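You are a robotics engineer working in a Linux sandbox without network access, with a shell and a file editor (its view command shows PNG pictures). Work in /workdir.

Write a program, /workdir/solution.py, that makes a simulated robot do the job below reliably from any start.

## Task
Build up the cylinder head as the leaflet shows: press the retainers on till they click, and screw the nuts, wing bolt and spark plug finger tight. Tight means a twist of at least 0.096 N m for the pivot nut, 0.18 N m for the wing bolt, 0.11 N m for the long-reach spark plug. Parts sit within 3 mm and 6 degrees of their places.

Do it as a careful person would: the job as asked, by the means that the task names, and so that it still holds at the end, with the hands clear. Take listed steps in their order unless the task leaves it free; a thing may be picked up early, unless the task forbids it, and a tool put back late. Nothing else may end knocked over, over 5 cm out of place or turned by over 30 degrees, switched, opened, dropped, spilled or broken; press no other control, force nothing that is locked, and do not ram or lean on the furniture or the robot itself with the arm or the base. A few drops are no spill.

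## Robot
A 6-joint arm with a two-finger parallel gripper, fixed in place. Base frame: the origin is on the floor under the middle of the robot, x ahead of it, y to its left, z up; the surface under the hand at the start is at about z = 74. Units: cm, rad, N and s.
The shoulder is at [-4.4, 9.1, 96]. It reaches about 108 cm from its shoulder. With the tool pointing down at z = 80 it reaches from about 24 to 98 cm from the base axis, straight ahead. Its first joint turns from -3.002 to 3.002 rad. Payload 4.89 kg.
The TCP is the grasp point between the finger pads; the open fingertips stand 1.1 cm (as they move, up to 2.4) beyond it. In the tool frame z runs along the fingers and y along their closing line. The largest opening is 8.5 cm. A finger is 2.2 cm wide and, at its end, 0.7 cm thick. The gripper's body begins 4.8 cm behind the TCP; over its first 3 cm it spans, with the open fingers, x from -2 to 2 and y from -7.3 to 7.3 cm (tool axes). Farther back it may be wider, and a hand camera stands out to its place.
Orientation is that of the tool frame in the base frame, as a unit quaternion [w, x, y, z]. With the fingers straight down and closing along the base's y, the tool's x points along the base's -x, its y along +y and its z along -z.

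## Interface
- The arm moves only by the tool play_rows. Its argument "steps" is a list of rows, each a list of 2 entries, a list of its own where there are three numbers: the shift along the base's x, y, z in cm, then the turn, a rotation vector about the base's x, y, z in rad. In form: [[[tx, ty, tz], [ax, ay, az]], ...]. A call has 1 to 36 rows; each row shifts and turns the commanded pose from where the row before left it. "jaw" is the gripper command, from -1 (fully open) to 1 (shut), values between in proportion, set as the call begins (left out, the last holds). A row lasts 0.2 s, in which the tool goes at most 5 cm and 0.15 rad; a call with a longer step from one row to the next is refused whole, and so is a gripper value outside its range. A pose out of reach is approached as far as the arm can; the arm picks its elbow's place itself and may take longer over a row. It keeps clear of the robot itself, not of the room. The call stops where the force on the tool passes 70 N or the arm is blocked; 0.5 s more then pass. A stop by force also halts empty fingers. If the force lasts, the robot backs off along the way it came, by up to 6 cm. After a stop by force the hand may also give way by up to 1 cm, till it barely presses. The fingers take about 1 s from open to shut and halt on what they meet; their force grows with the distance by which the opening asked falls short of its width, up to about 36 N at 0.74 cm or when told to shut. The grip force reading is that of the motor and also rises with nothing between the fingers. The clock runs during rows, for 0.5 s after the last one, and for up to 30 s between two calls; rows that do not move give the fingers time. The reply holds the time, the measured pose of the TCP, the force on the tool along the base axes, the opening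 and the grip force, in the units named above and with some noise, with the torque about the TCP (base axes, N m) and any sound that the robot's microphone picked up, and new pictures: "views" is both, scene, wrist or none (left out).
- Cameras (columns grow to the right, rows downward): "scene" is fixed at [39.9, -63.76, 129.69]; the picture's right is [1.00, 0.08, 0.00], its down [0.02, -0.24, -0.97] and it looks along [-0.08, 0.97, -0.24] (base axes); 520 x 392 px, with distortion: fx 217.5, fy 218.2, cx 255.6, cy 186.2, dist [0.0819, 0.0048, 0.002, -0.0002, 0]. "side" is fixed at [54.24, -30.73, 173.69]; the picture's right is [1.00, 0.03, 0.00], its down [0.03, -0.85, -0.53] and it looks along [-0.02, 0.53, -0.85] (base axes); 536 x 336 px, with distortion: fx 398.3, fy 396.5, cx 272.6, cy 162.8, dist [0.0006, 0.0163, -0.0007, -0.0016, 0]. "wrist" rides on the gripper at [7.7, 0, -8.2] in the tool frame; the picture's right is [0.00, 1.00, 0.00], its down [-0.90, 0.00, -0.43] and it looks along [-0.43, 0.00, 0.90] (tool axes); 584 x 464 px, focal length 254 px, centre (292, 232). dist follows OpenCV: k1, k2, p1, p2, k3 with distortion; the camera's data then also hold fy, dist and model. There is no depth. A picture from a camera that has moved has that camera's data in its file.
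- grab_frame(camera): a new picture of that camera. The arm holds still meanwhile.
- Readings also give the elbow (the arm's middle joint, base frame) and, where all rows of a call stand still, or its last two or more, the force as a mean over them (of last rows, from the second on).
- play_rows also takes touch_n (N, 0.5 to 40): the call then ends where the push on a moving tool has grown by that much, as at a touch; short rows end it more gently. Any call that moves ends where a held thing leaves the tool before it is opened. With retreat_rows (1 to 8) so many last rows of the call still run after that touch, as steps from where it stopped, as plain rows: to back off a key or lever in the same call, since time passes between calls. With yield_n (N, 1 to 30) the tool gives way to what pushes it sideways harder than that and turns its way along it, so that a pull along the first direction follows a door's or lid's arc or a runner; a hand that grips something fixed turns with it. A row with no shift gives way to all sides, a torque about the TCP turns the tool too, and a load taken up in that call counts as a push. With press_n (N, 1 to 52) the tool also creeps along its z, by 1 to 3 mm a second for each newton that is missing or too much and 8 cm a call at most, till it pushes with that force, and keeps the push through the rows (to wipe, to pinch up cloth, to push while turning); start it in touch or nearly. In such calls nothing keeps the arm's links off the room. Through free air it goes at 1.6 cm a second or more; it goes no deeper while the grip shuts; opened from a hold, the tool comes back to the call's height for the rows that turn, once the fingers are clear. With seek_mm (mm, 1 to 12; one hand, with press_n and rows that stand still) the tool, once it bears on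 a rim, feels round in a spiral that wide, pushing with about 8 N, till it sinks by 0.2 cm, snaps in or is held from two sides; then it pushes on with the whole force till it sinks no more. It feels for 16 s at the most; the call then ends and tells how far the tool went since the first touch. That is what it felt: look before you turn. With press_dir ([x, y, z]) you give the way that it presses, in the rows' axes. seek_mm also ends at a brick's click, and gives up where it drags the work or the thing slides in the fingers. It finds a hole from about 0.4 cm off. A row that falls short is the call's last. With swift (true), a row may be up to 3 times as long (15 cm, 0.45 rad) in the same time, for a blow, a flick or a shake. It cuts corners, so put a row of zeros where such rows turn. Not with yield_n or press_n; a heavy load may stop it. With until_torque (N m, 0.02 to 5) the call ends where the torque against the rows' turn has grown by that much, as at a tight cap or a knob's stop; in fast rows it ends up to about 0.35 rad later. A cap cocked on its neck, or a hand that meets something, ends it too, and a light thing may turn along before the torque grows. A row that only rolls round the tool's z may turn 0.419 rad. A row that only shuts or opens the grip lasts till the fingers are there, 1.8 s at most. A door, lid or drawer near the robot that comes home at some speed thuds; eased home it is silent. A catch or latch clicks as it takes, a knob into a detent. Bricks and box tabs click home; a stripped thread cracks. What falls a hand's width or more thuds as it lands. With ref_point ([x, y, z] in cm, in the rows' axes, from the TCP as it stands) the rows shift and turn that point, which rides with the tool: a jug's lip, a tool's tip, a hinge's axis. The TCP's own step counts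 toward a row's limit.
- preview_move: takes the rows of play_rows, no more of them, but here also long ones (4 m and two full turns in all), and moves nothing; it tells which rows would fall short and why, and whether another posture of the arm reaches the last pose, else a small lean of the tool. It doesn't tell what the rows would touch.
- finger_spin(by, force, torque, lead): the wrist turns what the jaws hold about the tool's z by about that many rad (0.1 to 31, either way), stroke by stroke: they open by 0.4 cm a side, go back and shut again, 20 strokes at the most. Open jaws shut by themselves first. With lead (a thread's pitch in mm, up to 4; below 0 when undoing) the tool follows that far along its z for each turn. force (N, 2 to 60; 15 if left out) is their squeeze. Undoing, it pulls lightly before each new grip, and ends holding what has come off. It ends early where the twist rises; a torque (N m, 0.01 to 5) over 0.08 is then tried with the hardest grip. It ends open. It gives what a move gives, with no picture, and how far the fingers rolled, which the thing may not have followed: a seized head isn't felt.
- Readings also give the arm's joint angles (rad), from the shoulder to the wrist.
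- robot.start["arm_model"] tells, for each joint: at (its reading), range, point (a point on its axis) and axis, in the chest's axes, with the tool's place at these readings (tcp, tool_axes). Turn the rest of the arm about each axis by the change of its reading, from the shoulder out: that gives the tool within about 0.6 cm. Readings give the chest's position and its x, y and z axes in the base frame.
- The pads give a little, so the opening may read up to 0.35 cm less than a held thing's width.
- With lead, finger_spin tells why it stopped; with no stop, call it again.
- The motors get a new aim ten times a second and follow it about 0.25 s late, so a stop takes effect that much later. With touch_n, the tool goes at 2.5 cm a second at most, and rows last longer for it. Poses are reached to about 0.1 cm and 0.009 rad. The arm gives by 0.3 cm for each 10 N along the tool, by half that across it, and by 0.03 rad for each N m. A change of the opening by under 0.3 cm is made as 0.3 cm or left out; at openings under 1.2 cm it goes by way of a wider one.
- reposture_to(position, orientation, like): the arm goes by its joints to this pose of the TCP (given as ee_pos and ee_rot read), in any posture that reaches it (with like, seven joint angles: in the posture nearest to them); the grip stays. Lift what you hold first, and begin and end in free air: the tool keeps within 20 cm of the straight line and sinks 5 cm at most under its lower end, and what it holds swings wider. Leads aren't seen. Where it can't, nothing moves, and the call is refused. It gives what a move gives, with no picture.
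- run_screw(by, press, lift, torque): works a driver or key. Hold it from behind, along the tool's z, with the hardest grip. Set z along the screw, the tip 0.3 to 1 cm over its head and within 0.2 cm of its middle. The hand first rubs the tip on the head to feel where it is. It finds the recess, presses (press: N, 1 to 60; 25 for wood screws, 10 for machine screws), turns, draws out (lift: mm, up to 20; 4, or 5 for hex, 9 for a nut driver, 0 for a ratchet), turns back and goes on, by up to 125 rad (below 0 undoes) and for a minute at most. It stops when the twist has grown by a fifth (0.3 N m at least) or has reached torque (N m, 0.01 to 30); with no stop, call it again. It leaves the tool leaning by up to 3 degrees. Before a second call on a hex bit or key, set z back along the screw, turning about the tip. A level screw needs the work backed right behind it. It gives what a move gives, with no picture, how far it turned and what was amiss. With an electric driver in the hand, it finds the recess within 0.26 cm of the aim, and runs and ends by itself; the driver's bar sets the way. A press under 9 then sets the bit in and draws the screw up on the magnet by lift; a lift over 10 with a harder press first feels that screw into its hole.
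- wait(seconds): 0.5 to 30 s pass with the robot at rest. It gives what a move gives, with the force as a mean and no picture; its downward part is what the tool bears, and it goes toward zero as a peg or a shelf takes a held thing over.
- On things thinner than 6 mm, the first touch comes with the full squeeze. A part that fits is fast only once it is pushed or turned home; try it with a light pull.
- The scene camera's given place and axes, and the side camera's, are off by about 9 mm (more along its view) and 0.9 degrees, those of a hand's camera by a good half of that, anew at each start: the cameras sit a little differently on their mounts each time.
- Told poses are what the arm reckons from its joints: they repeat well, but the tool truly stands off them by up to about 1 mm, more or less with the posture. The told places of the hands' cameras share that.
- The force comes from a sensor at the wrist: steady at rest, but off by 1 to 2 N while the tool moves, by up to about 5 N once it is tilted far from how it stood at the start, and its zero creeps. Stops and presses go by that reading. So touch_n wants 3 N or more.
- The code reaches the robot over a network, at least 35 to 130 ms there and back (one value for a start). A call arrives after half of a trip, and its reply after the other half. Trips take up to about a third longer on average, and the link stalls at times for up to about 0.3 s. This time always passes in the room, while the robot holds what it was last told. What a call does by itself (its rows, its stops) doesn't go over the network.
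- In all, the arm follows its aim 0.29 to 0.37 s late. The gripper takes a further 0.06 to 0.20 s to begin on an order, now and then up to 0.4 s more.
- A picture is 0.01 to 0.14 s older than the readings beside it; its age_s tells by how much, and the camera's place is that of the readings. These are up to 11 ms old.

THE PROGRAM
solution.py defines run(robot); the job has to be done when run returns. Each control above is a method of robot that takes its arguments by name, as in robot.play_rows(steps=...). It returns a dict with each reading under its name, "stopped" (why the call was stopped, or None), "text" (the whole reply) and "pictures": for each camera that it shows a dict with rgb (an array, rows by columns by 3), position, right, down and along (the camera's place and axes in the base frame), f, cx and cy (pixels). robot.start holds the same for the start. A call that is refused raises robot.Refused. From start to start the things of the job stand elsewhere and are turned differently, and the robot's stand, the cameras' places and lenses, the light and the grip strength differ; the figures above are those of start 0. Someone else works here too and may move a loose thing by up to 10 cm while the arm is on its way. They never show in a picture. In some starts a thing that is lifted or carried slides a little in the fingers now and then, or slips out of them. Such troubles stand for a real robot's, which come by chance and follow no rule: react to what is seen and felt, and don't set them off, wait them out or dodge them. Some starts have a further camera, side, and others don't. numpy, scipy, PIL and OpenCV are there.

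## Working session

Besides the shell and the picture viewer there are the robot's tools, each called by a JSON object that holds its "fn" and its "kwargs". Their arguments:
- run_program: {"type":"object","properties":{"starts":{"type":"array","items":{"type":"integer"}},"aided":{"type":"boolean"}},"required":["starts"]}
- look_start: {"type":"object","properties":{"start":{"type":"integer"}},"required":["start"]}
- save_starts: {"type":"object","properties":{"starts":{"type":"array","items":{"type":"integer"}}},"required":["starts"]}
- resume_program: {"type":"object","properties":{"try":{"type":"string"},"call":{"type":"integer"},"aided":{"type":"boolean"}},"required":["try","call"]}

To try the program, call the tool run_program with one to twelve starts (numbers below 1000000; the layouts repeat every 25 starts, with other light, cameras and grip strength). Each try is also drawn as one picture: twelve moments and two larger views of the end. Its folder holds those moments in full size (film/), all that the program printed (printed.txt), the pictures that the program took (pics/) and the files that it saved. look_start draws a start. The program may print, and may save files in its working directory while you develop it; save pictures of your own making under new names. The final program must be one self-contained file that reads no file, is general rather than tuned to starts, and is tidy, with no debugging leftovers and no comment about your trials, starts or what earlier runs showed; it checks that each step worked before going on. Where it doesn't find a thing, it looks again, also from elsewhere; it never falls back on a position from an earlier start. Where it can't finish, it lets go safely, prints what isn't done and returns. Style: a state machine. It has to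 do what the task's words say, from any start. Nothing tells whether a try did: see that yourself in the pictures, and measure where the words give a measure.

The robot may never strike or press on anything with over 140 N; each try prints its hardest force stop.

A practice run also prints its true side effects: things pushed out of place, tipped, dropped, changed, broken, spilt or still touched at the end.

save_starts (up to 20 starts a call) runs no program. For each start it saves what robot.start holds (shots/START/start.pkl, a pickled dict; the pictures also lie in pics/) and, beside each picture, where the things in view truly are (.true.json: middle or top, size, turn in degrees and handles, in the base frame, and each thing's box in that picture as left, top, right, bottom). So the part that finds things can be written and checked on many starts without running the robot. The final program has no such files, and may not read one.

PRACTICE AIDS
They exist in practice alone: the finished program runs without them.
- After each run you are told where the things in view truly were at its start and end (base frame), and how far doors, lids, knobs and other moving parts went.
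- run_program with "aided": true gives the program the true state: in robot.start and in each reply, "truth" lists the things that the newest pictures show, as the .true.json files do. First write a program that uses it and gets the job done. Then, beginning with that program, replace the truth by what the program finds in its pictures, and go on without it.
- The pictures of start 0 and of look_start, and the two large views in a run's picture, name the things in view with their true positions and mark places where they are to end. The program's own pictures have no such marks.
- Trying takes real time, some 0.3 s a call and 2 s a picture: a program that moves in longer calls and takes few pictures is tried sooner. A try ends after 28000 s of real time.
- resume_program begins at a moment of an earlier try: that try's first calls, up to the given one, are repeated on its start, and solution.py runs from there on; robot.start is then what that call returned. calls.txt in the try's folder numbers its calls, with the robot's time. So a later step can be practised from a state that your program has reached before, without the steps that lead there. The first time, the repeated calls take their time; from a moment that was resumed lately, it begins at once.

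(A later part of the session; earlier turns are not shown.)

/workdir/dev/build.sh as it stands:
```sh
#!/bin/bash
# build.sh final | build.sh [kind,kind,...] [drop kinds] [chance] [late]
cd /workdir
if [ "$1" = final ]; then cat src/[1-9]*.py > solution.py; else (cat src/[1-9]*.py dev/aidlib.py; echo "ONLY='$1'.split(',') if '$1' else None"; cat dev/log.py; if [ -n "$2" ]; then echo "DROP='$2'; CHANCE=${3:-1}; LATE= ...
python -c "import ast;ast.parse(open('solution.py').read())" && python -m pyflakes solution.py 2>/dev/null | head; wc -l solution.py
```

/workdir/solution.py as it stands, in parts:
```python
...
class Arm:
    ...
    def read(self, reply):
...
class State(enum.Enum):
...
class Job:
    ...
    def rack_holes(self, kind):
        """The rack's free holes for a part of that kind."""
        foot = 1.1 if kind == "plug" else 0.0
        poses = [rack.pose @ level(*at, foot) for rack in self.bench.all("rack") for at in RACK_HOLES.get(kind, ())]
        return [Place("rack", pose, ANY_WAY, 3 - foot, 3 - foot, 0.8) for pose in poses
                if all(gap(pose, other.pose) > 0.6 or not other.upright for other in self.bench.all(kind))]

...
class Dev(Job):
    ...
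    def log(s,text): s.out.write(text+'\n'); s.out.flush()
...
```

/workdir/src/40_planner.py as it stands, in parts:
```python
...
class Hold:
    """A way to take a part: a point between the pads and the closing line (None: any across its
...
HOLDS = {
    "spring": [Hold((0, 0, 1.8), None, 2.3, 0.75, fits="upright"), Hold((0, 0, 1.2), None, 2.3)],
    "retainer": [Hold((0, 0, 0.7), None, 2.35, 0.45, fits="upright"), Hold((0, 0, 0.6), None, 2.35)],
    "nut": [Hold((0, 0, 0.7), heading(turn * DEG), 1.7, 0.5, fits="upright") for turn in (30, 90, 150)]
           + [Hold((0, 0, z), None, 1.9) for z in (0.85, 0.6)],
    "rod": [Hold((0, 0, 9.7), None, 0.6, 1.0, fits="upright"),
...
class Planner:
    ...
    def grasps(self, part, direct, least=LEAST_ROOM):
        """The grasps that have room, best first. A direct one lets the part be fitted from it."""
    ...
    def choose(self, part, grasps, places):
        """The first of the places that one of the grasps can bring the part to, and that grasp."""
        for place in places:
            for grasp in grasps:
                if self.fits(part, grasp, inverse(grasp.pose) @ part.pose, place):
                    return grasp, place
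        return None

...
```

```bash
cd /workdir; sed -n '108,118p;128,135p' runs/060_start1236/log.txt | cut -c1-170; awk '/^== put.*cover/{c++} c>=1' runs/060_start1236/log.txt | grep "touch_n': 9\|^INS\|^HAND" | head -19 | cut -c1-110; grep "^TABLE" runs/060_start1236/log.txt; echo; for r in $(ls -d runs/060_* runs/055_* runs/056_*); do grep "^INS cover seat" $r/log.txt | awk '{printf "%s:%s ",$5,$6}'; done
```

```text
    #93 t285 n5  p(56.11,-10.05,90.84) w1.40 f(-0.40,-0.60,-0.40) tq0.01 r1.11  
== check #93 gasket cpu 49 rss 294
    #94 t290 n17 {'jaw': -1.0} p(61.14,-10.05,99.98) w8.52 f(-0.30,-0.20,-0.10) tq0.02 r2.35  
    #95 t291 n1 {'views': 'wrist'} p(61.14,-10.05,99.99) w8.52 f(-0.36,-0.30,-0.09) tq0.01 r2.35  
    #96 t295 n20 {'jaw': -1.0} p(61.14,-10.05,99.99) w8.52 f(-0.40,-0.40,0.10) tq0.03 r0.79  
    #97 t296 n1 {'views': 'wrist'} p(61.14,-10.05,99.99) w8.52 f(-0.39,-0.27,-0.05) tq0.02 r0.79  
    #98 t301 n20 {'jaw': -1.0} p(61.12,-10.05,100.06) w8.52 f(-0.10,-0.30,-0.10) tq0.03 r-0.79  
    #99 t302 n1 {'views': 'wrist'} p(61.12,-10.05,100.06) w8.52 f(-0.09,-0.22,-0.19) tq0.02 r-0.79  
    #100 t307 n21 {'jaw': -1.0} p(61.12,-10.07,100.03) w8.52 f(0.10,0.20,-0.20) tq0.01 r-2.35  
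    #101 t308 n1 {'views': 'wrist'} p(61.12,-10.07,100.03) w8.52 f(0.02,0.12,-0.23) tq0.01 r-2.35  
INSP gasket like 0.81 off(-0.04,-0.02,0.03) rot(0.46,-0.25,-0.10) err (0.09,-0.07,0.10) tilt 1/0 truth [61.0, -10.0, 84.1] y90 t0
CONF cover True like 0.86 moved(-0.03,-0.02,0.01) err (0.09,-0.00,0.00) tilt 0/0
PLAN cover -> seat hold 1 tilt 0 open 6.2 cost 0.0 cpu 0.0
    #106 t320 n4 {'jaw': -0.45882352941176463} p(70.10,5.54,87.98) w6.24 f(0.00,-0.20,-0.20) tq0.03 r0.41  
    #107 t323 n11 {'touch_n': 4.0} p(70.08,5.46,83.99) w6.24 f(0.10,-0.10,0.20) tq0.01 r0.40  
    #108 t325 n7 {'touch_n': 4.0} p(70.10,5.45,82.92) w6.24 f(-0.30,-0.30,0.00) tq0.02 r0.41  
    #109 t327 n1 {'jaw': 1.0} p(70.09,5.46,82.93) w4.60 f(-0.29,-0.27,0.32) tq0.01 r0.41  
    #110 t328 n1  p(70.10,5.46,82.93) w4.60 f(-0.39,-0.29,0.40) tq0.03 r0.41  
    #111 t330 n8 {'touch_n': 15} p(70.10,5.50,86.96) w4.60 f(-0.20,-0.20,-2.70) tq0.00 r0.41  
HAND cover change(0.00,-0.04,0.07) rot(0.12,-0.06,-0.00) prior-err (-0.15,0.03,-0.02) tilt 0/0 err (-0.14,0.00
    #116 t346 n13 {'touch_n': 9.0} p(61.21,-10.07,93.73) w4.60 f(-1.00,-0.10,1.20) tq0.01 r-0.43 stopped in ro
    #120 t352 n11 {'touch_n': 9.0} p(61.05,-10.10,93.74) w4.60 f(0.50,0.10,-0.20) tq0.06 r-0.42 stopped in row
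    #124 t357 n12 {'touch_n': 9.0} p(61.27,-9.99,93.73) w4.60 f(-0.80,-0.30,-0.10) tq0.08 r-0.42 stopped in ro
    #128 t363 n11 {'touch_n': 9.0} p(61.20,-9.93,93.74) w4.60 f(-0.70,-0.10,0.70) tq0.00 r-0.43 stopped in row
    #132 t368 n12 {'touch_n': 9.0} p(61.17,-10.12,93.72) w4.60 f(-0.30,1.00,1.10) tq0.02 r-0.42 stopped in row
    #139 t379 n17 {'touch_n': 9.0} p(61.40,-9.97,93.82) w4.60 f(-0.30,0.40,0.30) tq0.04 r-0.42 stopped in row 
    #143 t385 n13 {'touch_n': 9.0} p(61.05,-9.95,93.72) w4.60 f(1.00,0.00,-2.10) tq0.00 r-0.42 stopped in row 
    #150 t394 n16 {'touch_n': 9.0} p(61.36,-9.91,94.09) w4.60 f(0.40,-0.70,-2.00) tq0.01 r-0.42 stopped in row
    #154 t400 n15 {'touch_n': 9.0} p(61.05,-10.15,93.77) w4.60 f(1.10,-0.40,-1.70) tq0.05 r-0.43 stopped in ro
    #161 t411 n16 {'touch_n': 9.0} p(61.70,-10.06,94.23) w4.60 f(0.10,0.20,-1.60) tq0.01 r-0.42 stopped in row
INS cover seat calls 50 d(0.49,-0.01,1.82)
HAND cover change(0.08,-0.01,0.50) rot(0.06,0.59,0.00) prior-err (-0.10,-0.06,-0.36) tilt 0/1 err (-0.06,-0.07
    #168 t428 n13 {'touch_n': 9.0} p(61.12,-10.02,93.70) w4.60 f(-0.50,0.00,0.20) tq0.04 r-0.42 stopped in row
INS cover seat calls 4 d(-0.01,-0.00,-0.13)
INSP cover like 0.84 off(0.01,-0.02,-0.09) rot(-0.12,0.07,-0.26) err (0.15,-0.05,-0.05) tilt 0/0 truth [61.0, 
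HAND bolt change(-0.02,0.03,0.03) rot(-0.17,-0.15,0.15) prior-err (-0.02,0.10,0.03) tilt 0/1 err (-0.02,0.10,0
    #194 t506 n36 {'touch_n': 9.0} p(61.17,-8.60,98.31) w3.60 f(0.50,4.30,1.30) tq-0.09 r1.41  
    #195 t512 n31 {'touch_n': 9.0} p(61.10,-8.60,95.17) w3.60 f(-3.30,6.20,2.60) tq-0.13 r1.43 stopped in row 
TABLE 74.24 -> 74.00 head (61.13,-10.05,73.99) yaw 0.00 cam (-0.44,-0.20,0.17,-0.22,0.06,-0.62)

4:d(0.01,0.07,-0.06) 4:d(0.06,-0.01,-0.11) 4:d(0.06,-0.01,-0.09) 4:d(0.04,-0.06,-0.08) 4:d(0.02,-0.01,-0.09) 4:d(-0.02,-0.08,-0.08) 4:d(0.04,-0.08,-0.09) 4:d(-0.02,-0.04,-0.07) 4:d(0.05,0.07,-0.12) 4:d(-0.00,0.04,-0.18) 50:d(0.49,-0.01,1.82) 4:d(-0.01,-0.00,-0.13) 4:d(-0.01,-0.03,-0.11) 4:d(-0.00,-0.01,-0.08) 4:d(-0.09,0.01,-0.12) 4:d(-0.02,-0.05,-0.08) 4:d(-0.05,0.04,-0.09) 4:d(0.02,0.01,-0.06) 
```

```bash
cd /workdir; cp dev/src_v10/40_planner.py src/40_planner.py
cat > dev/cycle.py <<'E'

UPRIGHT=[Hold((0,0,9.3),(0,1,0),0.4,0.42,fits="upright"),Hold((0,0,9.3),(1,0,0),3.6,0.8,fits="upright")]
class Cyc(Dev):
    cycles=0; back=False
    def fasten(s):
        if s.part.kind=='bolt' and s.cycles<7:
            s.cycles+=1; s.back=True; s.setbacks=0; HOLDS['bolt'][0]=UPRIGHT[s.cycles%2]; s.part.failed_grasps=[]; return State.LOOK
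        return super().fasten()
    def plan(s):
        if s.back and s.part.upright:
            p=s.planner; s.grasp,s.place=p.choose(s.part,p.grasps(s.part,True),s.rack_holes('bolt'))
        else: super().plan()
        s.log('USE %s %s'%(s.part.kind,'flats' if s.grasp.hold is UPRIGHT[0] else 'tips' if s.grasp.hold is UPRIGHT[1] else 'h%d'%HOLDS[s.part.kind].index(s.grasp.hold)))
    def put(s):
        r=super().put(); s.back=False; return r
def run(robot):
    HOLDS['bolt'][0]=UPRIGHT[0]; Cyc(robot).run()
E
dev/build.sh gasket,cover,bolt; cat dev/cycle.py >> solution.py; python -c "import ast;ast.parse(open('solution.py').read())"
```

```text
2585 solution.py
```

{"fn": "run_program", "kwargs": {"starts": [1251,1258,1264,1268,1271,1272,1274,1265], "aided": true}}

```text
start 1251: the program ran to its end; ended at 1025 s after 347 calls; force stops 0; side effects: none; picture: runs/061_start1251/film.png
truly, at the start (base frame, cm): green valve spring middle [59.6, -33.2, 75.2], turned -158.0 degrees; push rod middle [79.0, -42.0, 79.2], turned -90.0 degrees; rocker arm middle [64.6, -39.5, 74.7], turned 96.0 degrees; green valve spring middle [60.5, -45.9, 75.2], turned 30.0 degrees; push rod middle [79.0, -46.5, 79.2], turned -90.0 degrees; rocker arm middle [86.0, -55.4, 74.7], turned 4.0 degrees; cork cover gasket middle [64.0, 1.0, 75.5], turned -90.0 degrees; red rocker cover middle [81.7, 6.2, 78.0], turned 118.0 degrees; spring retainer middle [50.5, -29.9, 74.5], turned -67.0 degrees; pivot nut middle [62.0, -57.7, 74.6], turned 73.0 degrees; spring retainer middle [87.3, -45.1, 74.5], turned 55.0 degrees; pivot nut middle [71.6, -38.6, 74.6], turned 125.0 degrees; wing bolt middle [79.8, -23.0, 74.7], turned -6.0 degrees; long-reach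 spark plug middle [78.6, -62.1, 75.0], turned -106.0 degrees
truly, at the end (base frame, cm): green valve spring middle [59.6, -33.2, 75.2], turned -158.0 degrees; push rod middle [79.0, -42.0, 79.2], turned -90.0 degrees; rocker arm middle [64.6, -39.5, 74.7], turned 96.0 degrees; green valve spring middle [60.5, -45.9, 75.2], turned 30.0 degrees; push rod middle [79.0, -46.5, 79.2], turned -90.0 degrees; rocker arm middle [86.0, -55.4, 74.7], turned 4.0 degrees; cork cover gasket middle [70.9, -20.0, 84.1], turned -90.0 degrees; red rocker cover middle [71.0, -20.0, 88.3], turned 90.0 degrees; spring retainer middle [50.5, -29.9, 74.5], turned -67.0 degrees; pivot nut middle [62.0, -57.7, 74.6], turned 73.0 degrees; spring retainer middle [87.3, -45.1, 74.5], turned 55.0 degrees; pivot nut middle [71.6, -38.6, 74.6], turned 125.0 degrees; wing bolt middle [71.0, -20.0, 90.2], turned -30.0 degrees; long-reach spark plug middle [78.6, -62.1, 75.0], turned -106.0 degrees; cylinder head leaflet middle [100.9, -22.0, 87.3], turned -90.0 degrees
Setback: the cylinder head was not found.
Setback: the rocker cover is not where it was.
Setback: the wing bolt is caught.
Setback: the wing bolt is caught.
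Setback: the wing bolt is caught.
Setback: the wing bolt is caught.
Traceback (most recent call last):
  File "solution.py", line 2198, in fetch
    self.plan()
    ~~~~~~~~~^^
  File "solution.py", line 2596, in plan
    p=s.planner; s.grasp,s.place=p.choose(s.part,p.grasps(s.part,True),s.rack_holes('bolt'))
                 ^^^^^^^^^^^^^^^
TypeError: cannot unpack non-iterable NoneType object
Traceback (most recent call last):
  File "solution.py", line 2576, in wrapped
    try: return f()
                ~^^
  File "solution.py", line 2198, in fetch
    self.plan()
    ~~~~~~~~~^^
  File "solution.py", line 2596, in plan
    p=s.planner; s.grasp,s.place=p.choose(s.part,p.grasps(s.part,True),s.rack_holes('bolt'))
                 ^^^^^^^^^^^^^^^
TypeError: cannot unpack non-iterable NoneType object
left 1 calls 347 cpu 163 rss 366 | #45 orient(gasket): cylinder head was not found | #129 search gasket | bolt/rack 12 calls | #304 fetch(bolt): wing bolt is caught | #317 fetch(bolt): wing bolt is caught | #330 fetch(bolt): wing bolt is caught | #343 fetch(bolt): wing bolt is caught

start 1258: the program ran to its end; ended at 591 s after 211 calls; force stops 0; side effects: none; picture: runs/061_start1258/film.png
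truly, at the start (base frame, cm): green valve spring middle [41.3, -13.7, 75.2], turned -154.0 degrees; push rod middle [69.0, -32.0, 79.2], turned -90.0 degrees; rocker arm middle [74.5, -54.5, 74.7], turned -31.0 degrees; green valve spring middle [74.9, -47.4, 75.2], turned -18.0 degrees; push rod middle [69.0, -36.5, 79.2], turned -90.0 degrees; rocker arm middle [45.1, -5.9, 74.7], turned 10.0 degrees; cork cover gasket middle [54.0, 11.0, 75.5], turned -90.0 degrees; red rocker cover middle [70.9, 16.1, 78.0], turned 129.0 degrees; spring retainer middle [58.5, -30.8, 74.5], turned -117.0 degrees; pivot nut middle [52.1, -32.3, 74.6], turned -86.0 degrees; spring retainer middle [77.1, -32.0, 74.5], turned -46.0 degrees; pivot nut middle [48.4, -34.2, 74.6], turned 153.0 degrees; wing bolt middle [74.6, -8.6, 74.7], turned 33.0 degrees; long-reach spark plug middle [60.0, -48.4, 75.0], turned 23.0 degrees
truly, at the end (base frame, cm): green valve spring middle [41.3, -13.7, 75.2], turned -154.0 degrees; push rod middle [69.0, -32.0, 79.2], turned -90.0 degrees; rocker arm middle [74.5, -54.5, 74.7], turned -31.0 degrees; green valve spring middle [74.9, -47.4, 75.2], turned -18.0 degrees; push rod middle [69.0, -36.5, 79.2], turned -90.0 degrees; rocker arm middle [45.1, -5.9, 74.7], turned 10.0 degrees; cork cover gasket middle [60.9, -10.0, 84.1], turned 90.0 degrees; red rocker cover middle [61.0, -10.0, 88.3], turned 90.0 degrees; spring retainer middle [58.5, -30.8, 74.5], turned -117.0 degrees; pivot nut middle [52.1, -32.3, 74.6], turned -86.0 degrees; spring retainer middle [77.1, -32.0, 74.5], turned -46.0 degrees; pivot nut middle [48.4, -34.2, 74.6], turned 153.0 degrees; wing bolt middle [61.0, -10.0, 90.2], turned 150.0 degrees; long-reach spark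 plug middle [60.0, -48.4, 75.0], turned 23.0 degrees; cylinder head leaflet middle [90.9, -12.0, 87.3], turned -90.0 degrees
Setback: the wing bolt is caught.
Setback: the wing bolt is caught.
Setback: the wing bolt is caught.
Setback: the wing bolt is caught.
Traceback (most recent call last):
  File "solution.py", line 2198, in fetch
    self.plan()
    ~~~~~~~~~^^
  File "solution.py", line 2596, in plan
    p=s.planner; s.grasp,s.place=p.choose(s.part,p.grasps(s.part,True),s.rack_holes('bolt'))
                 ^^^^^^^^^^^^^^^
TypeError: cannot unpack non-iterable NoneType object
Traceback (most recent call last):
  File "solution.py", line 2576, in wrapped
    try: return f()
                ~^^
  File "solution.py", line 2198, in fetch
    self.plan()
    ~~~~~~~~~^^
  File "solution.py", line 2596, in plan
    p=s.planner; s.grasp,s.place=p.choose(s.part,p.grasps(s.part,True),s.rack_holes('bolt'))
                 ^^^^^^^^^^^^^^^
TypeError: cannot unpack non-iterable NoneType object
left 1 calls 211 cpu 64 rss 292 | #168 fetch(bolt): wing bolt is caught | #181 fetch(bolt): wing bolt is caught | #194 fetch(bolt): wing bolt is caught | #207 fetch(bolt): wing bolt is caught

start 1264: the program ran to its end; ended at 760 s after 271 calls; force stops 0; side effects: none; picture: runs/061_start1264/film.png
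truly, at the start (base frame, cm): green valve spring middle [56.4, 27.7, 75.2], turned -66.0 degrees; push rod middle [64.3, 40.3, 79.2], turned -45.0 degrees; rocker arm middle [32.3, 34.7, 74.7], turned -133.0 degrees; green valve spring middle [34.5, 26.5, 75.2], turned 62.0 degrees; push rod middle [67.5, 37.1, 79.2], turned -45.0 degrees; rocker arm middle [79.7, 14.5, 74.7], turned 8.0 degrees; cork cover gasket middle [23.7, 60.2, 75.5], turned -37.0 degrees; red rocker cover middle [30.0, 83.0, 78.0], turned 67.0 degrees; spring retainer middle [65.6, 25.2, 74.5], turned -14.0 degrees; pivot nut middle [59.0, 54.8, 74.6], turned -76.0 degrees; spring retainer middle [44.6, 28.5, 74.5], turned 81.0 degrees; pivot nut middle [75.9, 38.2, 74.6], turned 6.0 degrees; wing bolt middle [47.1, 69.8, 74.7], turned 14.0 degrees; long-reach spark plug middle [78.1, 11.4, 75.0], turned 11.0 degrees
truly, at the end (base frame, cm): green valve spring middle [56.4, 27.7, 75.2], turned -66.0 degrees; push rod middle [64.3, 40.3, 79.2], turned -45.0 degrees; rocker arm middle [32.3, 34.7, 74.7], turned -133.0 degrees; green valve spring middle [34.5, 26.5, 75.2], turned 62.0 degrees; push rod middle [67.5, 37.1, 79.2], turned -45.0 degrees; rocker arm middle [79.7, 14.5, 74.7], turned 8.0 degrees; cork cover gasket middle [43.1, 50.2, 84.1], turned 135.0 degrees; red rocker cover middle [43.1, 50.3, 88.3], turned -45.0 degrees; spring retainer middle [65.6, 25.2, 74.5], turned -14.0 degrees; pivot nut middle [59.0, 54.8, 74.6], turned -76.0 degrees; spring retainer middle [44.6, 28.5, 74.5], turned 81.0 degrees; pivot nut middle [75.9, 38.2, 74.6], turned 6.0 degrees; wing bolt middle [43.1, 50.2, 90.2], turned -135.0 degrees; long-reach spark plug middle [78.1, 11.4, 75.0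], turned 11.0 degrees; cylinder head leaflet middle [65.7, 69.9, 87.3], turned -45.0 degrees
Setback: the wing bolt is caught.
Setback: the wing bolt is caught.
Setback: the wing bolt is caught.
Setback: the wing bolt is caught.
Traceback (most recent call last):
  File "solution.py", line 2198, in fetch
    self.plan()
    ~~~~~~~~~^^
  File "solution.py", line 2596, in plan
    p=s.planner; s.grasp,s.place=p.choose(s.part,p.grasps(s.part,True),s.rack_holes('bolt'))
                 ^^^^^^^^^^^^^^^
TypeError: cannot unpack non-iterable NoneType object
Traceback (most recent call last):
  File "solution.py", line 2576, in wrapped
    try: return f()
                ~^^
  File "solution.py", line 2198, in fetch
    self.plan()
    ~~~~~~~~~^^
  File "solution.py", line 2596, in plan
    p=s.planner; s.grasp,s.place=p.choose(s.part,p.grasps(s.part,True),s.rack_holes('bolt'))
                 ^^^^^^^^^^^^^^^
TypeError: cannot unpack non-iterable NoneType object
left 1 calls 271 cpu 111 rss 304 | #228 fetch(bolt): wing bolt is caught | #241 fetch(bolt): wing bolt is caught | #254 fetch(bolt): wing bolt is caught | #267 fetch(bolt): wing bolt is caught

start 1268: the program ran to its end; ended at 1301 s after 541 calls; force stops 0; side effects: none; picture: runs/061_start1268/film.png
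truly, at the start (base frame, cm): green valve spring middle [45.0, 40.2, 75.2], turned 149.0 degrees; push rod middle [75.0, 36.8, 79.2], turned -45.0 degrees; rocker arm middle [67.4, 54.0, 74.7], turned 9.0 degrees; green valve spring middle [41.7, 24.2, 75.2], turned 7.0 degrees; push rod middle [78.1, 33.6, 79.2], turned -45.0 degrees; rocker arm middle [76.9, 23.1, 74.7], turned 158.0 degrees; cork cover gasket middle [34.2, 57.0, 75.5], turned -46.0 degrees; red rocker cover middle [44.8, 68.0, 78.0], turned 132.0 degrees; spring retainer middle [94.2, 24.8, 74.5], turned 9.0 degrees; pivot nut middle [63.2, 29.7, 74.6], turned 49.0 degrees; spring retainer middle [43.7, 17.9, 74.5], turned -29.0 degrees; pivot nut middle [62.4, 21.6, 74.6], turned -125.0 degrees; wing bolt middle [80.8, 37.7, 74.7], turned -163.0 degrees; long-reach spark plug middle [73.1, 4.0, 75.0], turned 28.0 degrees
truly, at the end (base frame, cm): green valve spring middle [45.0, 40.2, 75.2], turned 149.0 degrees; push rod middle [75.0, 36.8, 79.2], turned -45.0 degrees; rocker arm middle [67.4, 54.0, 74.7], turned 9.0 degrees; green valve spring middle [41.7, 24.2, 75.2], turned 7.0 degrees; push rod middle [78.1, 33.8, 79.3], turned -41.0 degrees; rocker arm middle [76.6, 22.7, 74.7], turned 161.0 degrees; cork cover gasket middle [53.7, 46.6, 84.1], turned 135.0 degrees; red rocker cover middle [53.8, 46.7, 88.3], turned 135.0 degrees; spring retainer middle [94.2, 24.8, 74.5], turned 9.0 degrees; pivot nut middle [63.2, 29.7, 74.6], turned 49.0 degrees; spring retainer middle [43.7, 17.9, 74.5], turned -29.0 degrees; pivot nut middle [62.4, 21.6, 74.6], turned -125.0 degrees; wing bolt middle [53.7, 46.7, 90.2], turned 122.0 degrees; long-reach spark plug middle [73.1, 4.0, 75.0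], turned 28.0 degrees; cylinder head leaflet middle [72.8, 69.0, 87.3], turned -44.0 degrees
Setback: the wing bolt is caught.
Setback: the wing bolt did not go into its place.
Setback: the wing bolt did not go into its place.
Setback: the wing bolt did not go into its place.
Setback: the wing bolt is not where it was.
Setback: the wing bolt is caught.
Setback: the wing bolt is caught.
Setback: the wing bolt is caught.
Setback: the wing bolt is caught.
Traceback (most recent call last):
  File "solution.py", line 2198, in fetch
    self.plan()
    ~~~~~~~~~^^
  File "solution.py", line 2596, in plan
    p=s.planner; s.grasp,s.place=p.choose(s.part,p.grasps(s.part,True),s.rack_holes('bolt'))
                 ^^^^^^^^^^^^^^^
TypeError: cannot unpack non-iterable NoneType object
Traceback (most recent call last):
  File "solution.py", line 2576, in wrapped
    try: return f()
                ~^^
  File "solution.py", line 2198, in fetch
    self.plan()
    ~~~~~~~~~^^
  File "solution.py", line 2596, in plan
    p=s.planner; s.grasp,s.place=p.choose(s.part,p.grasps(s.part,True),s.rack_holes('bolt'))
                 ^^^^^^^^^^^^^^^
TypeError: cannot unpack non-iterable NoneType object
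left 1 calls 541 cpu 115 rss 371 | #168 fetch(bolt): wing bolt is caught | bolt/rack 53 calls | #234 put(bolt): wing bolt did not go into its place | bolt/rack 53 calls | #289 put(bolt): wing bolt did not go into its place | bolt/table 51 calls | #342 put(bolt): wing bolt did not go into its place | bolt/rack 32 calls | #380 search bolt | #498 fetch(bolt): wing bolt is caught | #511 fetch(bolt): wing bolt is caught | #524 fetch(bolt): wing bolt is cau

start 1271: the program ran to its end; ended at 875 s after 309 calls; force stops 0; side effects: none; picture: runs/061_start1271/film.png
truly, at the start (base frame, cm): green valve spring middle [71.0, 23.2, 75.2], turned -28.0 degrees; push rod middle [71.4, 33.2, 79.2], turned -45.0 degrees; rocker arm middle [61.8, 30.0, 74.7], turned -122.0 degrees; green valve spring middle [62.8, 10.7, 75.2], turned 59.0 degrees; push rod middle [74.6, 30.1, 79.2], turned -45.0 degrees; rocker arm middle [75.2, 13.7, 74.7], turned 72.0 degrees; cork cover gasket middle [31.4, 52.8, 75.5], turned -44.0 degrees; red rocker cover middle [47.0, 70.9, 78.0], turned -169.0 degrees; spring retainer middle [68.1, 36.1, 74.5], turned -105.0 degrees; pivot nut middle [94.0, 28.7, 74.6], turned -90.0 degrees; spring retainer middle [69.0, 4.7, 74.5], turned -174.0 degrees; pivot nut middle [56.7, 24.2, 74.6], turned -105.0 degrees; wing bolt middle [47.7, 18.0, 74.7], turned -74.0 degrees; long-reach spark plug middle [54.3, 27.3, 75.0], turned 89.0 degrees; cylinder head leaflet middle [73.1, 51.4, 87.3], turned -46.0 degrees
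truly, at the end (base frame, cm): green valve spring middle [71.0, 23.2, 75.2], turned -28.0 degrees; push rod middle [71.4, 33.2, 79.2], turned -45.0 degrees; rocker arm middle [61.8, 30.0, 74.7], turned -122.0 degrees; green valve spring middle [62.8, 10.7, 75.2], turned 59.0 degrees; push rod middle [74.6, 30.1, 79.2], turned -45.0 degrees; rocker arm middle [75.2, 13.7, 74.7], turned 72.0 degrees; cork cover gasket middle [50.2, 43.2, 84.1], turned 135.0 degrees; red rocker cover middle [50.1, 43.2, 88.3], turned 135.0 degrees; spring retainer middle [68.1, 36.1, 74.5], turned -105.0 degrees; pivot nut middle [94.0, 28.7, 74.6], turned -90.0 degrees; spring retainer middle [69.0, 4.7, 74.5], turned -174.0 degrees; pivot nut middle [56.7, 24.2, 74.6], turned -105.0 degrees; wing bolt middle [50.2, 43.1, 90.2], turned 118.0 degrees; long-reach spark plug middle [54.3, 27.3, 75.0], turned 89.0 degrees; cylinder head leaflet middle [73.1, 51.4, 87.3], turned -46.0 degrees
Setback: the wing bolt is caught.
Setback: the wing bolt is caught.
Setback: the wing bolt is caught.
Setback: the wing bolt is caught.
Setback: the wing bolt is caught.
Setback: the wing bolt is caught.
Setback: the wing bolt is caught.
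Traceback (most recent call last):
  File "solution.py", line 2198, in fetch
    self.plan()
    ~~~~~~~~~^^
  File "solution.py", line 2596, in plan
    p=s.planner; s.grasp,s.place=p.choose(s.part,p.grasps(s.part,True),s.rack_holes('bolt'))
                 ^^^^^^^^^^^^^^^
TypeError: cannot unpack non-iterable NoneType object
Traceback (most recent call last):
  File "solution.py", line 2576, in wrapped
    try: return f()
                ~^^
  File "solution.py", line 2198, in fetch
    self.plan()
    ~~~~~~~~~^^
  File "solution.py", line 2596, in plan
    p=s.planner; s.grasp,s.place=p.choose(s.part,p.grasps(s.part,True),s.rack_holes('bolt'))
                 ^^^^^^^^^^^^^^^
TypeError: cannot unpack non-iterable NoneType object
left 1 calls 309 cpu 87 rss 288 | #192 fetch(bolt): wing bolt is caught | #205 fetch(bolt): wing bolt is caught | #218 fetch(bolt): wing bolt is caught | #266 fetch(bolt): wing bolt is caught | #279 fetch(bolt): wing bolt is caught | #292 fetch(bolt): wing bolt is caught | #305 fetch(bolt): wing bolt is caught

start 1272: the program ran to its end; ended at 807 s after 294 calls; force stops 0; side effects: none; picture: runs/061_start1272/film.png
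truly, at the start (base frame, cm): green valve spring middle [73.8, 41.9, 75.2], turned 8.0 degrees; push rod middle [67.9, 36.8, 79.2], turned -45.0 degrees; rocker arm middle [36.3, 32.2, 74.7], turned -75.0 degrees; green valve spring middle [58.7, 30.6, 75.2], turned -138.0 degrees; push rod middle [71.1, 33.6, 79.2], turned -45.0 degrees; rocker arm middle [43.8, 18.7, 74.7], turned -92.0 degrees; cork cover gasket middle [26.4, 56.6, 75.5], turned -38.0 degrees; red rocker cover middle [41.0, 67.4, 78.0], turned 61.0 degrees; spring retainer middle [60.8, 13.6, 74.5], turned 66.0 degrees; pivot nut middle [59.5, 36.3, 74.6], turned -53.0 degrees; spring retainer middle [67.2, 20.4, 74.5], turned -122.0 degrees; pivot nut middle [63.5, 45.0, 74.6], turned 125.0 degrees; wing bolt middle [48.8, 30.8, 74.7], turned -151.0 degrees; long-reach spark plug middle [53.2, 11.3, 75.0], turned -122.0 degrees
truly, at the end (base frame, cm): green valve spring middle [73.8, 41.9, 75.2], turned 8.0 degrees; push rod middle [67.9, 36.8, 79.2], turned -45.0 degrees; rocker arm middle [36.3, 32.2, 74.7], turned -75.0 degrees; green valve spring middle [58.7, 30.6, 75.2], turned -138.0 degrees; push rod middle [71.1, 33.6, 79.2], turned -45.0 degrees; rocker arm middle [43.8, 18.7, 74.7], turned -92.0 degrees; cork cover gasket middle [46.7, 46.8, 84.1], turned 135.0 degrees; red rocker cover middle [46.6, 46.7, 88.3], turned -45.0 degrees; spring retainer middle [60.8, 13.6, 74.5], turned 66.0 degrees; pivot nut middle [59.5, 36.3, 74.6], turned -53.0 degrees; spring retainer middle [67.2, 20.4, 74.5], turned -122.0 degrees; pivot nut middle [63.5, 45.0, 74.6], turned 125.0 degrees; wing bolt middle [46.7, 46.7, 90.2], turned -57.0 degrees; long-reach spark plug middle [53.2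, 11.3, 75.0], turned -122.0 degrees; cylinder head leaflet middle [69.2, 66.4, 87.3], turned -45.0 degrees
Setback: the wing bolt is caught.
Setback: the wing bolt is caught.
Setback: the wing bolt is caught.
Setback: the wing bolt is caught.
Traceback (most recent call last):
  File "solution.py", line 2198, in fetch
    self.plan()
    ~~~~~~~~~^^
  File "solution.py", line 2596, in plan
    p=s.planner; s.grasp,s.place=p.choose(s.part,p.grasps(s.part,True),s.rack_holes('bolt'))
                 ^^^^^^^^^^^^^^^
TypeError: cannot unpack non-iterable NoneType object
Traceback (most recent call last):
  File "solution.py", line 2576, in wrapped
    try: return f()
                ~^^
  File "solution.py", line 2198, in fetch
    self.plan()
    ~~~~~~~~~^^
  File "solution.py", line 2596, in plan
    p=s.planner; s.grasp,s.place=p.choose(s.part,p.grasps(s.part,True),s.rack_holes('bolt'))
                 ^^^^^^^^^^^^^^^
TypeError: cannot unpack non-iterable NoneType object
left 1 calls 294 cpu 85 rss 340 | bolt/rack 28 calls | #251 fetch(bolt): wing bolt is caught | #264 fetch(bolt): wing bolt is caught | #277 fetch(bolt): wing bolt is caught | #290 fetch(bolt): wing bolt is caught

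start 1274: the program ran to its end; ended at 632 s after 218 calls; force stops 0; side effects: none; picture: runs/061_start1274/film.png
truly, at the start (base frame, cm): green valve spring middle [72.4, 21.8, 75.2], turned 36.0 degrees; push rod middle [71.4, 40.3, 79.2], turned -45.0 degrees; rocker arm middle [67.3, 53.3, 74.7], turned 40.0 degrees; green valve spring middle [41.7, 40.6, 75.2], turned 124.0 degrees; push rod middle [74.6, 37.1, 79.2], turned -45.0 degrees; rocker arm middle [69.7, 11.2, 74.7], turned 143.0 degrees; cork cover gasket middle [30.0, 60.7, 75.5], turned -45.0 degrees; red rocker cover middle [42.8, 71.6, 78.0], turned 166.0 degrees; spring retainer middle [82.3, 41.5, 74.5], turned 141.0 degrees; pivot nut middle [88.1, 17.7, 74.6], turned -60.0 degrees; spring retainer middle [47.0, 11.9, 74.5], turned -176.0 degrees; pivot nut middle [44.0, 34.7, 74.6], turned -89.0 degrees; wing bolt middle [91.9, 44.4, 74.7], turned 38.0 degrees; long-reach spark plug middle [58.2, 34.2, 75.0], turned -85.0 degrees
truly, at the end (base frame, cm): green valve spring middle [72.4, 21.8, 75.2], turned 36.0 degrees; push rod middle [71.4, 40.3, 79.2], turned -45.0 degrees; rocker arm middle [67.3, 53.3, 74.7], turned 40.0 degrees; green valve spring middle [41.7, 40.6, 75.2], turned 124.0 degrees; push rod middle [74.6, 37.1, 79.2], turned -45.0 degrees; rocker arm middle [69.7, 11.2, 74.7], turned 143.0 degrees; cork cover gasket middle [50.2, 50.2, 84.1], turned 135.0 degrees; red rocker cover middle [50.2, 50.3, 88.3], turned 134.0 degrees; spring retainer middle [82.3, 41.5, 74.5], turned 141.0 degrees; pivot nut middle [88.1, 17.7, 74.6], turned -60.0 degrees; spring retainer middle [47.0, 11.9, 74.5], turned -176.0 degrees; pivot nut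 middle [44.0, 34.7, 74.6], turned -89.0 degrees; wing bolt middle [50.2, 50.2, 90.2], turned 40.0 degrees; long-reach spark plug middle [58.2, 34.2, 75.0], turned -85.0 degrees; cylinder head leaflet middle [72.7, 69.9, 87.3], turned -45.0 degrees
Setback: the wing bolt is caught.
Setback: the wing bolt is caught.
Setback: the wing bolt is caught.
Setback: the wing bolt is caught.
Traceback (most recent call last):
  File "solution.py", line 2198, in fetch
    self.plan()
    ~~~~~~~~~^^
  File "solution.py", line 2596, in plan
    p=s.planner; s.grasp,s.place=p.choose(s.part,p.grasps(s.part,True),s.rack_holes('bolt'))
                 ^^^^^^^^^^^^^^^
TypeError: cannot unpack non-iterable NoneType object
Traceback (most recent call last):
  File "solution.py", line 2576, in wrapped
    try: return f()
                ~^^
  File "solution.py", line 2198, in fetch
    self.plan()
    ~~~~~~~~~^^
  File "solution.py", line 2596, in plan
    p=s.planner; s.grasp,s.place=p.choose(s.part,p.grasps(s.part,True),s.rack_holes('bolt'))
                 ^^^^^^^^^^^^^^^
TypeError: cannot unpack non-iterable NoneType object
left 1 calls 218 cpu 75 rss 287 | #175 fetch(bolt): wing bolt is caught | #188 fetch(bolt): wing bolt is caught | #201 fetch(bolt): wing bolt is caught | #214 fetch(bolt): wing bolt is caught

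start 1265: the program ran to its end; ended at 551 s after 194 calls; force stops 0; side effects: none; picture: runs/061_start1265/film.png
truly, at the start (base frame, cm): green valve spring middle [73.6, -3.2, 75.2], turned 50.0 degrees; push rod middle [69.0, -32.0, 79.2], turned -90.0 degrees; rocker arm middle [50.9, -16.8, 74.7], turned -139.0 degrees; green valve spring middle [42.4, -7.0, 75.2], turned -125.0 degrees; push rod middle [69.0, -36.5, 79.2], turned -90.0 degrees; rocker arm middle [55.1, -43.5, 74.7], turned -43.0 degrees; cork cover gasket middle [54.0, 11.0, 75.5], turned -90.0 degrees; red rocker cover middle [70.4, 9.5, 78.0], turned -146.0 degrees; spring retainer middle [73.4, -11.4, 74.5], turned 62.0 degrees; pivot nut middle [62.8, -50.7, 74.6], turned -153.0 degrees; spring retainer middle [77.0, -48.5, 74.5], turned -159.0 degrees; pivot nut middle [63.3, -25.7, 74.6], turned -125.0 degrees; wing bolt middle [49.4, -52.5, 74.7], turned 52.0 degrees; long-reach spark plug middle [41.7, -42.1, 75.0], turned 52.0 degrees
truly, at the end (base frame, cm): green valve spring middle [73.6, -3.2, 75.2], turned 50.0 degrees; push rod middle [69.0, -32.0, 79.2], turned -90.0 degrees; rocker arm middle [50.9, -16.8, 74.7], turned -139.0 degrees; green valve spring middle [42.4, -7.0, 75.2], turned -125.0 degrees; push rod middle [69.0, -36.5, 79.2], turned -90.0 degrees; rocker arm middle [55.1, -43.5, 74.7], turned -43.0 degrees; cork cover gasket middle [61.0, -10.0, 84.1], turned 90.0 degrees; red rocker cover middle [61.0, -10.0, 88.3], turned 90.0 degrees; spring retainer middle [73.4, -11.4, 74.5], turned 62.0 degrees; pivot nut middle [62.8, -50.7, 74.6], turned -153.0 degrees; spring retainer middle [77.0, -48.5, 74.5], turned -159.0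 degrees; pivot nut middle [63.3, -25.7, 74.6], turned -125.0 degrees; wing bolt middle [61.0, -10.0, 90.2], turned 0.0 degrees; long-reach spark plug middle [41.7, -42.1, 75.0], turned 52.0 degrees; cylinder head leaflet middle [90.9, -12.0, 87.3], turned -90.0 degrees
Setback: the wing bolt is caught.
Setback: the wing bolt is caught.
Setback: the wing bolt is caught.
Setback: the wing bolt is caught.
Traceback (most recent call last):
  File "solution.py", line 2198, in fetch
    self.plan()
    ~~~~~~~~~^^
  File "solution.py", line 2596, in plan
    p=s.planner; s.grasp,s.place=p.choose(s.part,p.grasps(s.part,True),s.rack_holes('bolt'))
                 ^^^^^^^^^^^^^^^
TypeError: cannot unpack non-iterable NoneType object
Traceback (most recent call last):
  File "solution.py", line 2576, in wrapped
    try: return f()
                ~^^
  File "solution.py", line 2198, in fetch
    self.plan()
    ~~~~~~~~~^^
  File "solution.py", line 2596, in plan
    p=s.planner; s.grasp,s.place=p.choose(s.part,p.grasps(s.part,True),s.rack_holes('bolt'))
                 ^^^^^^^^^^^^^^^
TypeError: cannot unpack non-iterable NoneType object
left 1 calls 194 cpu 61 rss 286 | #151 fetch(bolt): wing bolt is caught | #164 fetch(bolt): wing bolt is caught | #177 fetch(bolt): wing bolt is caught | #190 fetch(bolt): wing bolt is caught
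```

```bash
cd /workdir; for r in $(ls -d runs/061_*); do awk -v r=$(basename $r) '/^PLAN bolt/{p=$4" t"$8} /^USE/{u=$3} /^NOTE fetch.bolt/{printf "%s", "c"} /^HAND bolt/{h=$3" "$4" "$6" "$8" "$10" "$12} /^INS bolt/{print substr(r,10), u, p, h, $5,$6}' $r/log.txt; echo; done | cut -c1-175; grep -B9 -m1 "NOTE fetch(bolt)" runs/061_start1271/log.txt | cut -c1-130; grep -h "^STOCK" runs/06[01]_*/log.txt | grep -o "rack [0-9.]* ([^)]*)" | tr '\n' ' '
```

```text
1251 h3 table t22 change(0.06,0.03,0.01) rot(-0.01,0.01,0.14) (-0.02,-0.10,0.03) 85/85 (0.04,-0.08,0.05) 85/85 4 d(0.06,-0.02,-0.08)
1251 h2 rack t45 change(0.00,-0.03,0.02) rot(0.08,-0.04,-0.06) (0.04,-0.05,0.06) 0/0 (0.04,-0.07,0.07) 0/0 12 d(0.20,-0.04,-0.19)
1251 flats seat t0 change(0.00,-0.01,0.01) rot(0.01,-0.06,-0.03) (0.13,-0.04,-0.05) 0/0 (0.14,-0.05,-0.03) 0/0 5 d(0.09,0.06,-0.01)
cccc
1258 h2 rack t38 change(0.02,0.01,0.01) rot(-0.08,0.05,0.09) (-0.02,0.03,0.06) 0/0 (0.01,0.04,0.07) 0/0 4 d(-0.03,0.01,-0.14)
1258 flats seat t0 change(0.03,0.08,0.00) rot(-0.36,0.10,-0.07) (0.06,-0.02,0.01) 0/0 (0.07,0.02,0.02) 0/0 5 d(-0.00,0.01,-0.07)
cccc
1264 h1 table t0 change(-0.03,0.08,-0.03) rot(0.18,-0.01,-0.56) (0.02,-0.07,-0.08) 85/83 (-0.00,-0.03,-0.11) 85/83 4 d(0.01,0.04,-0.15)
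1264 h1 table t0 change(0.01,0.06,-0.01) rot(-0.24,0.04,0.38) (-0.03,0.02,-0.04) 85/85 (-0.02,0.04,-0.04) 85/85 4 d(0.06,-0.00,-0.14)
1264 h2 rack t38 change(-0.02,-0.02,-0.00) rot(0.04,-0.02,-0.05) (0.13,0.06,-0.01) 0/0 (0.11,0.04,-0.01) 0/0 4 d(0.04,0.05,-0.14)
1264 flats seat t0 change(0.03,-0.11,0.02) rot(0.49,0.03,-0.00) (-0.07,0.12,-0.01) 0/1 (-0.04,0.05,0.01) 1/1 5 d(-0.12,-0.05,-0.02)
cccc
1265 h1 seat t38 change(0.00,0.20,0.04) rot(-0.80,-0.12,0.92) (0.02,-0.07,0.03) 0/1 (0.03,0.02,0.06) 1/1 5 d(0.07,-0.01,-0.10)
cccc
1268 h2 rack t38 change(-0.01,-0.04,-0.01) rot(0.13,0.00,-0.15) (0.11,0.01,0.09) 0/0 (0.10,-0.02,0.08) 0/0 4 d(0.09,0.05,-0.14)
1268 flats seat t0 change(0.02,0.08,0.26) rot(-0.36,0.28,-0.01) (-0.06,-0.10,0.04) 0/1 (-0.06,-0.05,0.30) 1/1 5 d(-0.02,0.09,-0.30)
c1268 tips seat t0 change(-0.00,0.66,-0.04) rot(-4.08,0.08,0.44) (-0.06,-0.30,0.25) 0/4 (-0.07,-0.00,0.22) 4/4 53 d(0.44,0.08,3.45)
1268 tips seat t0 change(1.06,0.77,-0.21) rot(-4.77,6.38,0.60) (-0.55,-0.44,0.29) 0/9 (-0.04,-0.08,0.15) 8/9 53 d(0.50,0.20,3.08)
1268 tips seat t0 change(0.39,0.39,-0.43) rot(-2.38,3.31,0.40) (-0.73,-0.28,0.90) 11/20 (-0.62,-0.09,0.55) 15/20 51 d(0.21,-0.45,4.95)
1268 tips seat t0 change(0.50,0.31,-0.43) rot(-1.93,4.15,0.32) (-0.85,-0.26,0.90) 0/11 (-0.69,-0.12,0.58) 5/11 32 d(-0.29,0.05,-0.60)
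1268 h4 table t0 change(-0.00,-0.00,-0.01) rot(-0.01,-0.00,-0.02) (0.03,-0.02,-0.03) 85/86 (0.03,-0.02,-0.04) 85/86 4 d(-0.02,0.00,0.06)
1268 h2 rack t38 change(-0.02,-0.01,0.01) rot(0.01,-0.01,-0.01) (0.11,0.03,0.08) 0/0 (0.10,0.02,0.09) 0/0 4 d(0.05,0.03,-0.19)
1268 tips seat t0 change(-0.01,-0.02,0.01) rot(0.10,-0.07,-0.06) (0.13,-0.08,-0.07) 0/1 (0.13,-0.09,-0.06) 0/1 5 d(0.01,0.01,0.04)
cccc
1271 h1 table t0 change(-0.01,0.06,-0.03) rot(-0.04,-0.07,-0.34) (0.00,-0.05,-0.06) 85/85 (-0.01,-0.02,-0.08) 85/85 4 d(-0.01,0.02,-0.11)
1271 h2 rack t38 change(-0.01,-0.02,0.03) rot(0.05,-0.05,-0.06) (-0.02,-0.02,0.04) 0/1 (-0.03,-0.04,0.06) 0/1 4 d(0.06,0.04,-0.19)
1271 flats seat t0 change(0.02,-0.02,0.00) rot(0.07,0.05,-0.00) (0.05,-0.04,0.02) 0/1 (0.07,-0.05,0.02) 0/1 5 d(-0.14,-0.01,-0.07)
ccc1271 tips seat t0 change(0.04,-0.03,0.02) rot(0.13,0.08,0.05) (-0.05,-0.02,0.00) 0/0 (-0.02,-0.04,0.02) 0/0 4 d(0.00,0.07,-0.16)
1271 tips seat t0 change(0.01,-0.29,0.01) rot(1.73,0.01,0.15) (0.03,0.14,-0.09) 0/2 (0.04,-0.00,-0.08) 2/2 5 d(-0.11,0.02,0.02)
cccc
1272 h4 table t0 change(0.00,-0.01,-0.00) rot(-0.01,-0.02,0.07) (0.10,-0.03,-0.04) 85/85 (0.10,-0.05,-0.04) 85/85 4 d(-0.00,0.03,0.14)
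1272 h2 rack t45 change(-0.01,-0.01,0.03) rot(0.02,-0.09,-0.02) (-0.02,-0.06,-0.02) 0/0 (-0.02,-0.06,0.00) 0/0 28 d(0.30,0.16,-0.14)
1272 flats seat t0 change(0.05,0.12,0.02) rot(-0.55,0.07,0.01) (0.00,-0.10,-0.11) 0/1 (0.04,-0.03,-0.09) 0/1 5 d(-0.02,-0.10,-0.06)
1272 tips seat t0 change(0.05,-0.05,0.02) rot(0.26,0.11,0.01) (-0.13,-0.04,-0.05) 0/1 (-0.08,-0.06,-0.03) 0/1 4 d(0.10,0.11,-0.06)
1272 tips seat t0 change(0.00,-0.00,-0.01) rot(0.04,0.09,-0.14) (0.01,0.05,-0.11) 0/1 (0.01,0.05,-0.12) 0/1 5 d(0.03,-0.06,0.13)
cccc
1274 h2 table t12 change(-0.05,-0.06,0.83) rot(0.00,-0.17,-0.01) (0.06,0.02,0.01) 85/85 (0.01,-0.04,0.83) 85/85 4 d(-0.00,-0.01,-0.57)
1274 h1 seat t45 change(0.03,0.19,0.04) rot(-0.90,-0.09,0.85) (0.04,-0.12,0.04) 1/1 (0.07,-0.04,0.08) 1/1 5 d(-0.02,-0.21,0.02)
cccc
CONF bolt True like 0.61 moved(0.03,0.01,-0.05) err (0.04,-0.06,0.08) tilt 0/0
USE bolt tips
    #186 t577 n6 {'jaw': -0.22352941176470598} p(50.26,43.07,101.05) w5.19 f(-0.50,-1.10,0.20) tq0.02 r-1.55  
    #187 t580 n10 {'touch_n': 4.0} p(50.23,43.02,97.11) w5.19 f(0.10,-0.40,0.20) tq0.02 r-1.54  
    #188 t582 n7 {'touch_n': 4.0} p(50.25,43.05,96.05) w5.19 f(-0.10,-0.90,0.40) tq0.01 r-1.54  
    #189 t583 n1 {'jaw': 1.0} p(50.26,43.06,96.07) w3.61 f(0.03,-0.49,0.76) tq0.00 r-1.55  
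    #190 t584 n1  p(50.26,43.06,96.07) w3.61 f(0.34,-0.17,1.07) tq0.00 r-1.55  
    #191 t586 n8 {'touch_n': 15} p(50.26,43.07,96.10) w3.61 f(0.50,-1.50,0.50) tq0.02 r-1.55 stopped in row 3: the force on the to
    #192 t587 n1 {'touch_n': 15} p(50.26,43.07,96.10) w3.61 f(1.20,-1.20,0.60) tq0.01 r-1.55  
NOTE fetch(bolt): the wing bolt is caught
rack 0.79 (78.85,-49.55,75.81) rack 0.81 (68.85,-34.42,75.51) rack 0.73 (68.89,-39.47,75.66) rack 0.76 (68.89,-29.56,76.20) rack 0.73 (69.02,-39.58,75.73) rack 0.79 (69.61,34.96,75.62) rack 0.78 (68.85,-39.33,74.65) rack 0.65 (80.19,31.49,76.36) rack 0.68 (76.75,28.02,75.64) rack 0.75 (73.27,31.52,75.67) rack 0.70 (76.71,34.79,75.74) rack 0.82 (78.83,-49.52,75.01) rack 0.73 (68.92,-39.43,75.46) rack 0.78 (69.61,34.94,75.58) rack 0.63 (68.82,-39.48,76.17) rack 0.70 (80.15,31.30,75.61) rack 0.62 (76.66,27.82,75.69) rack 0.68 (73.18,31.38,74.77) rack 0.81 (76.66,34.96,75.85) 
```

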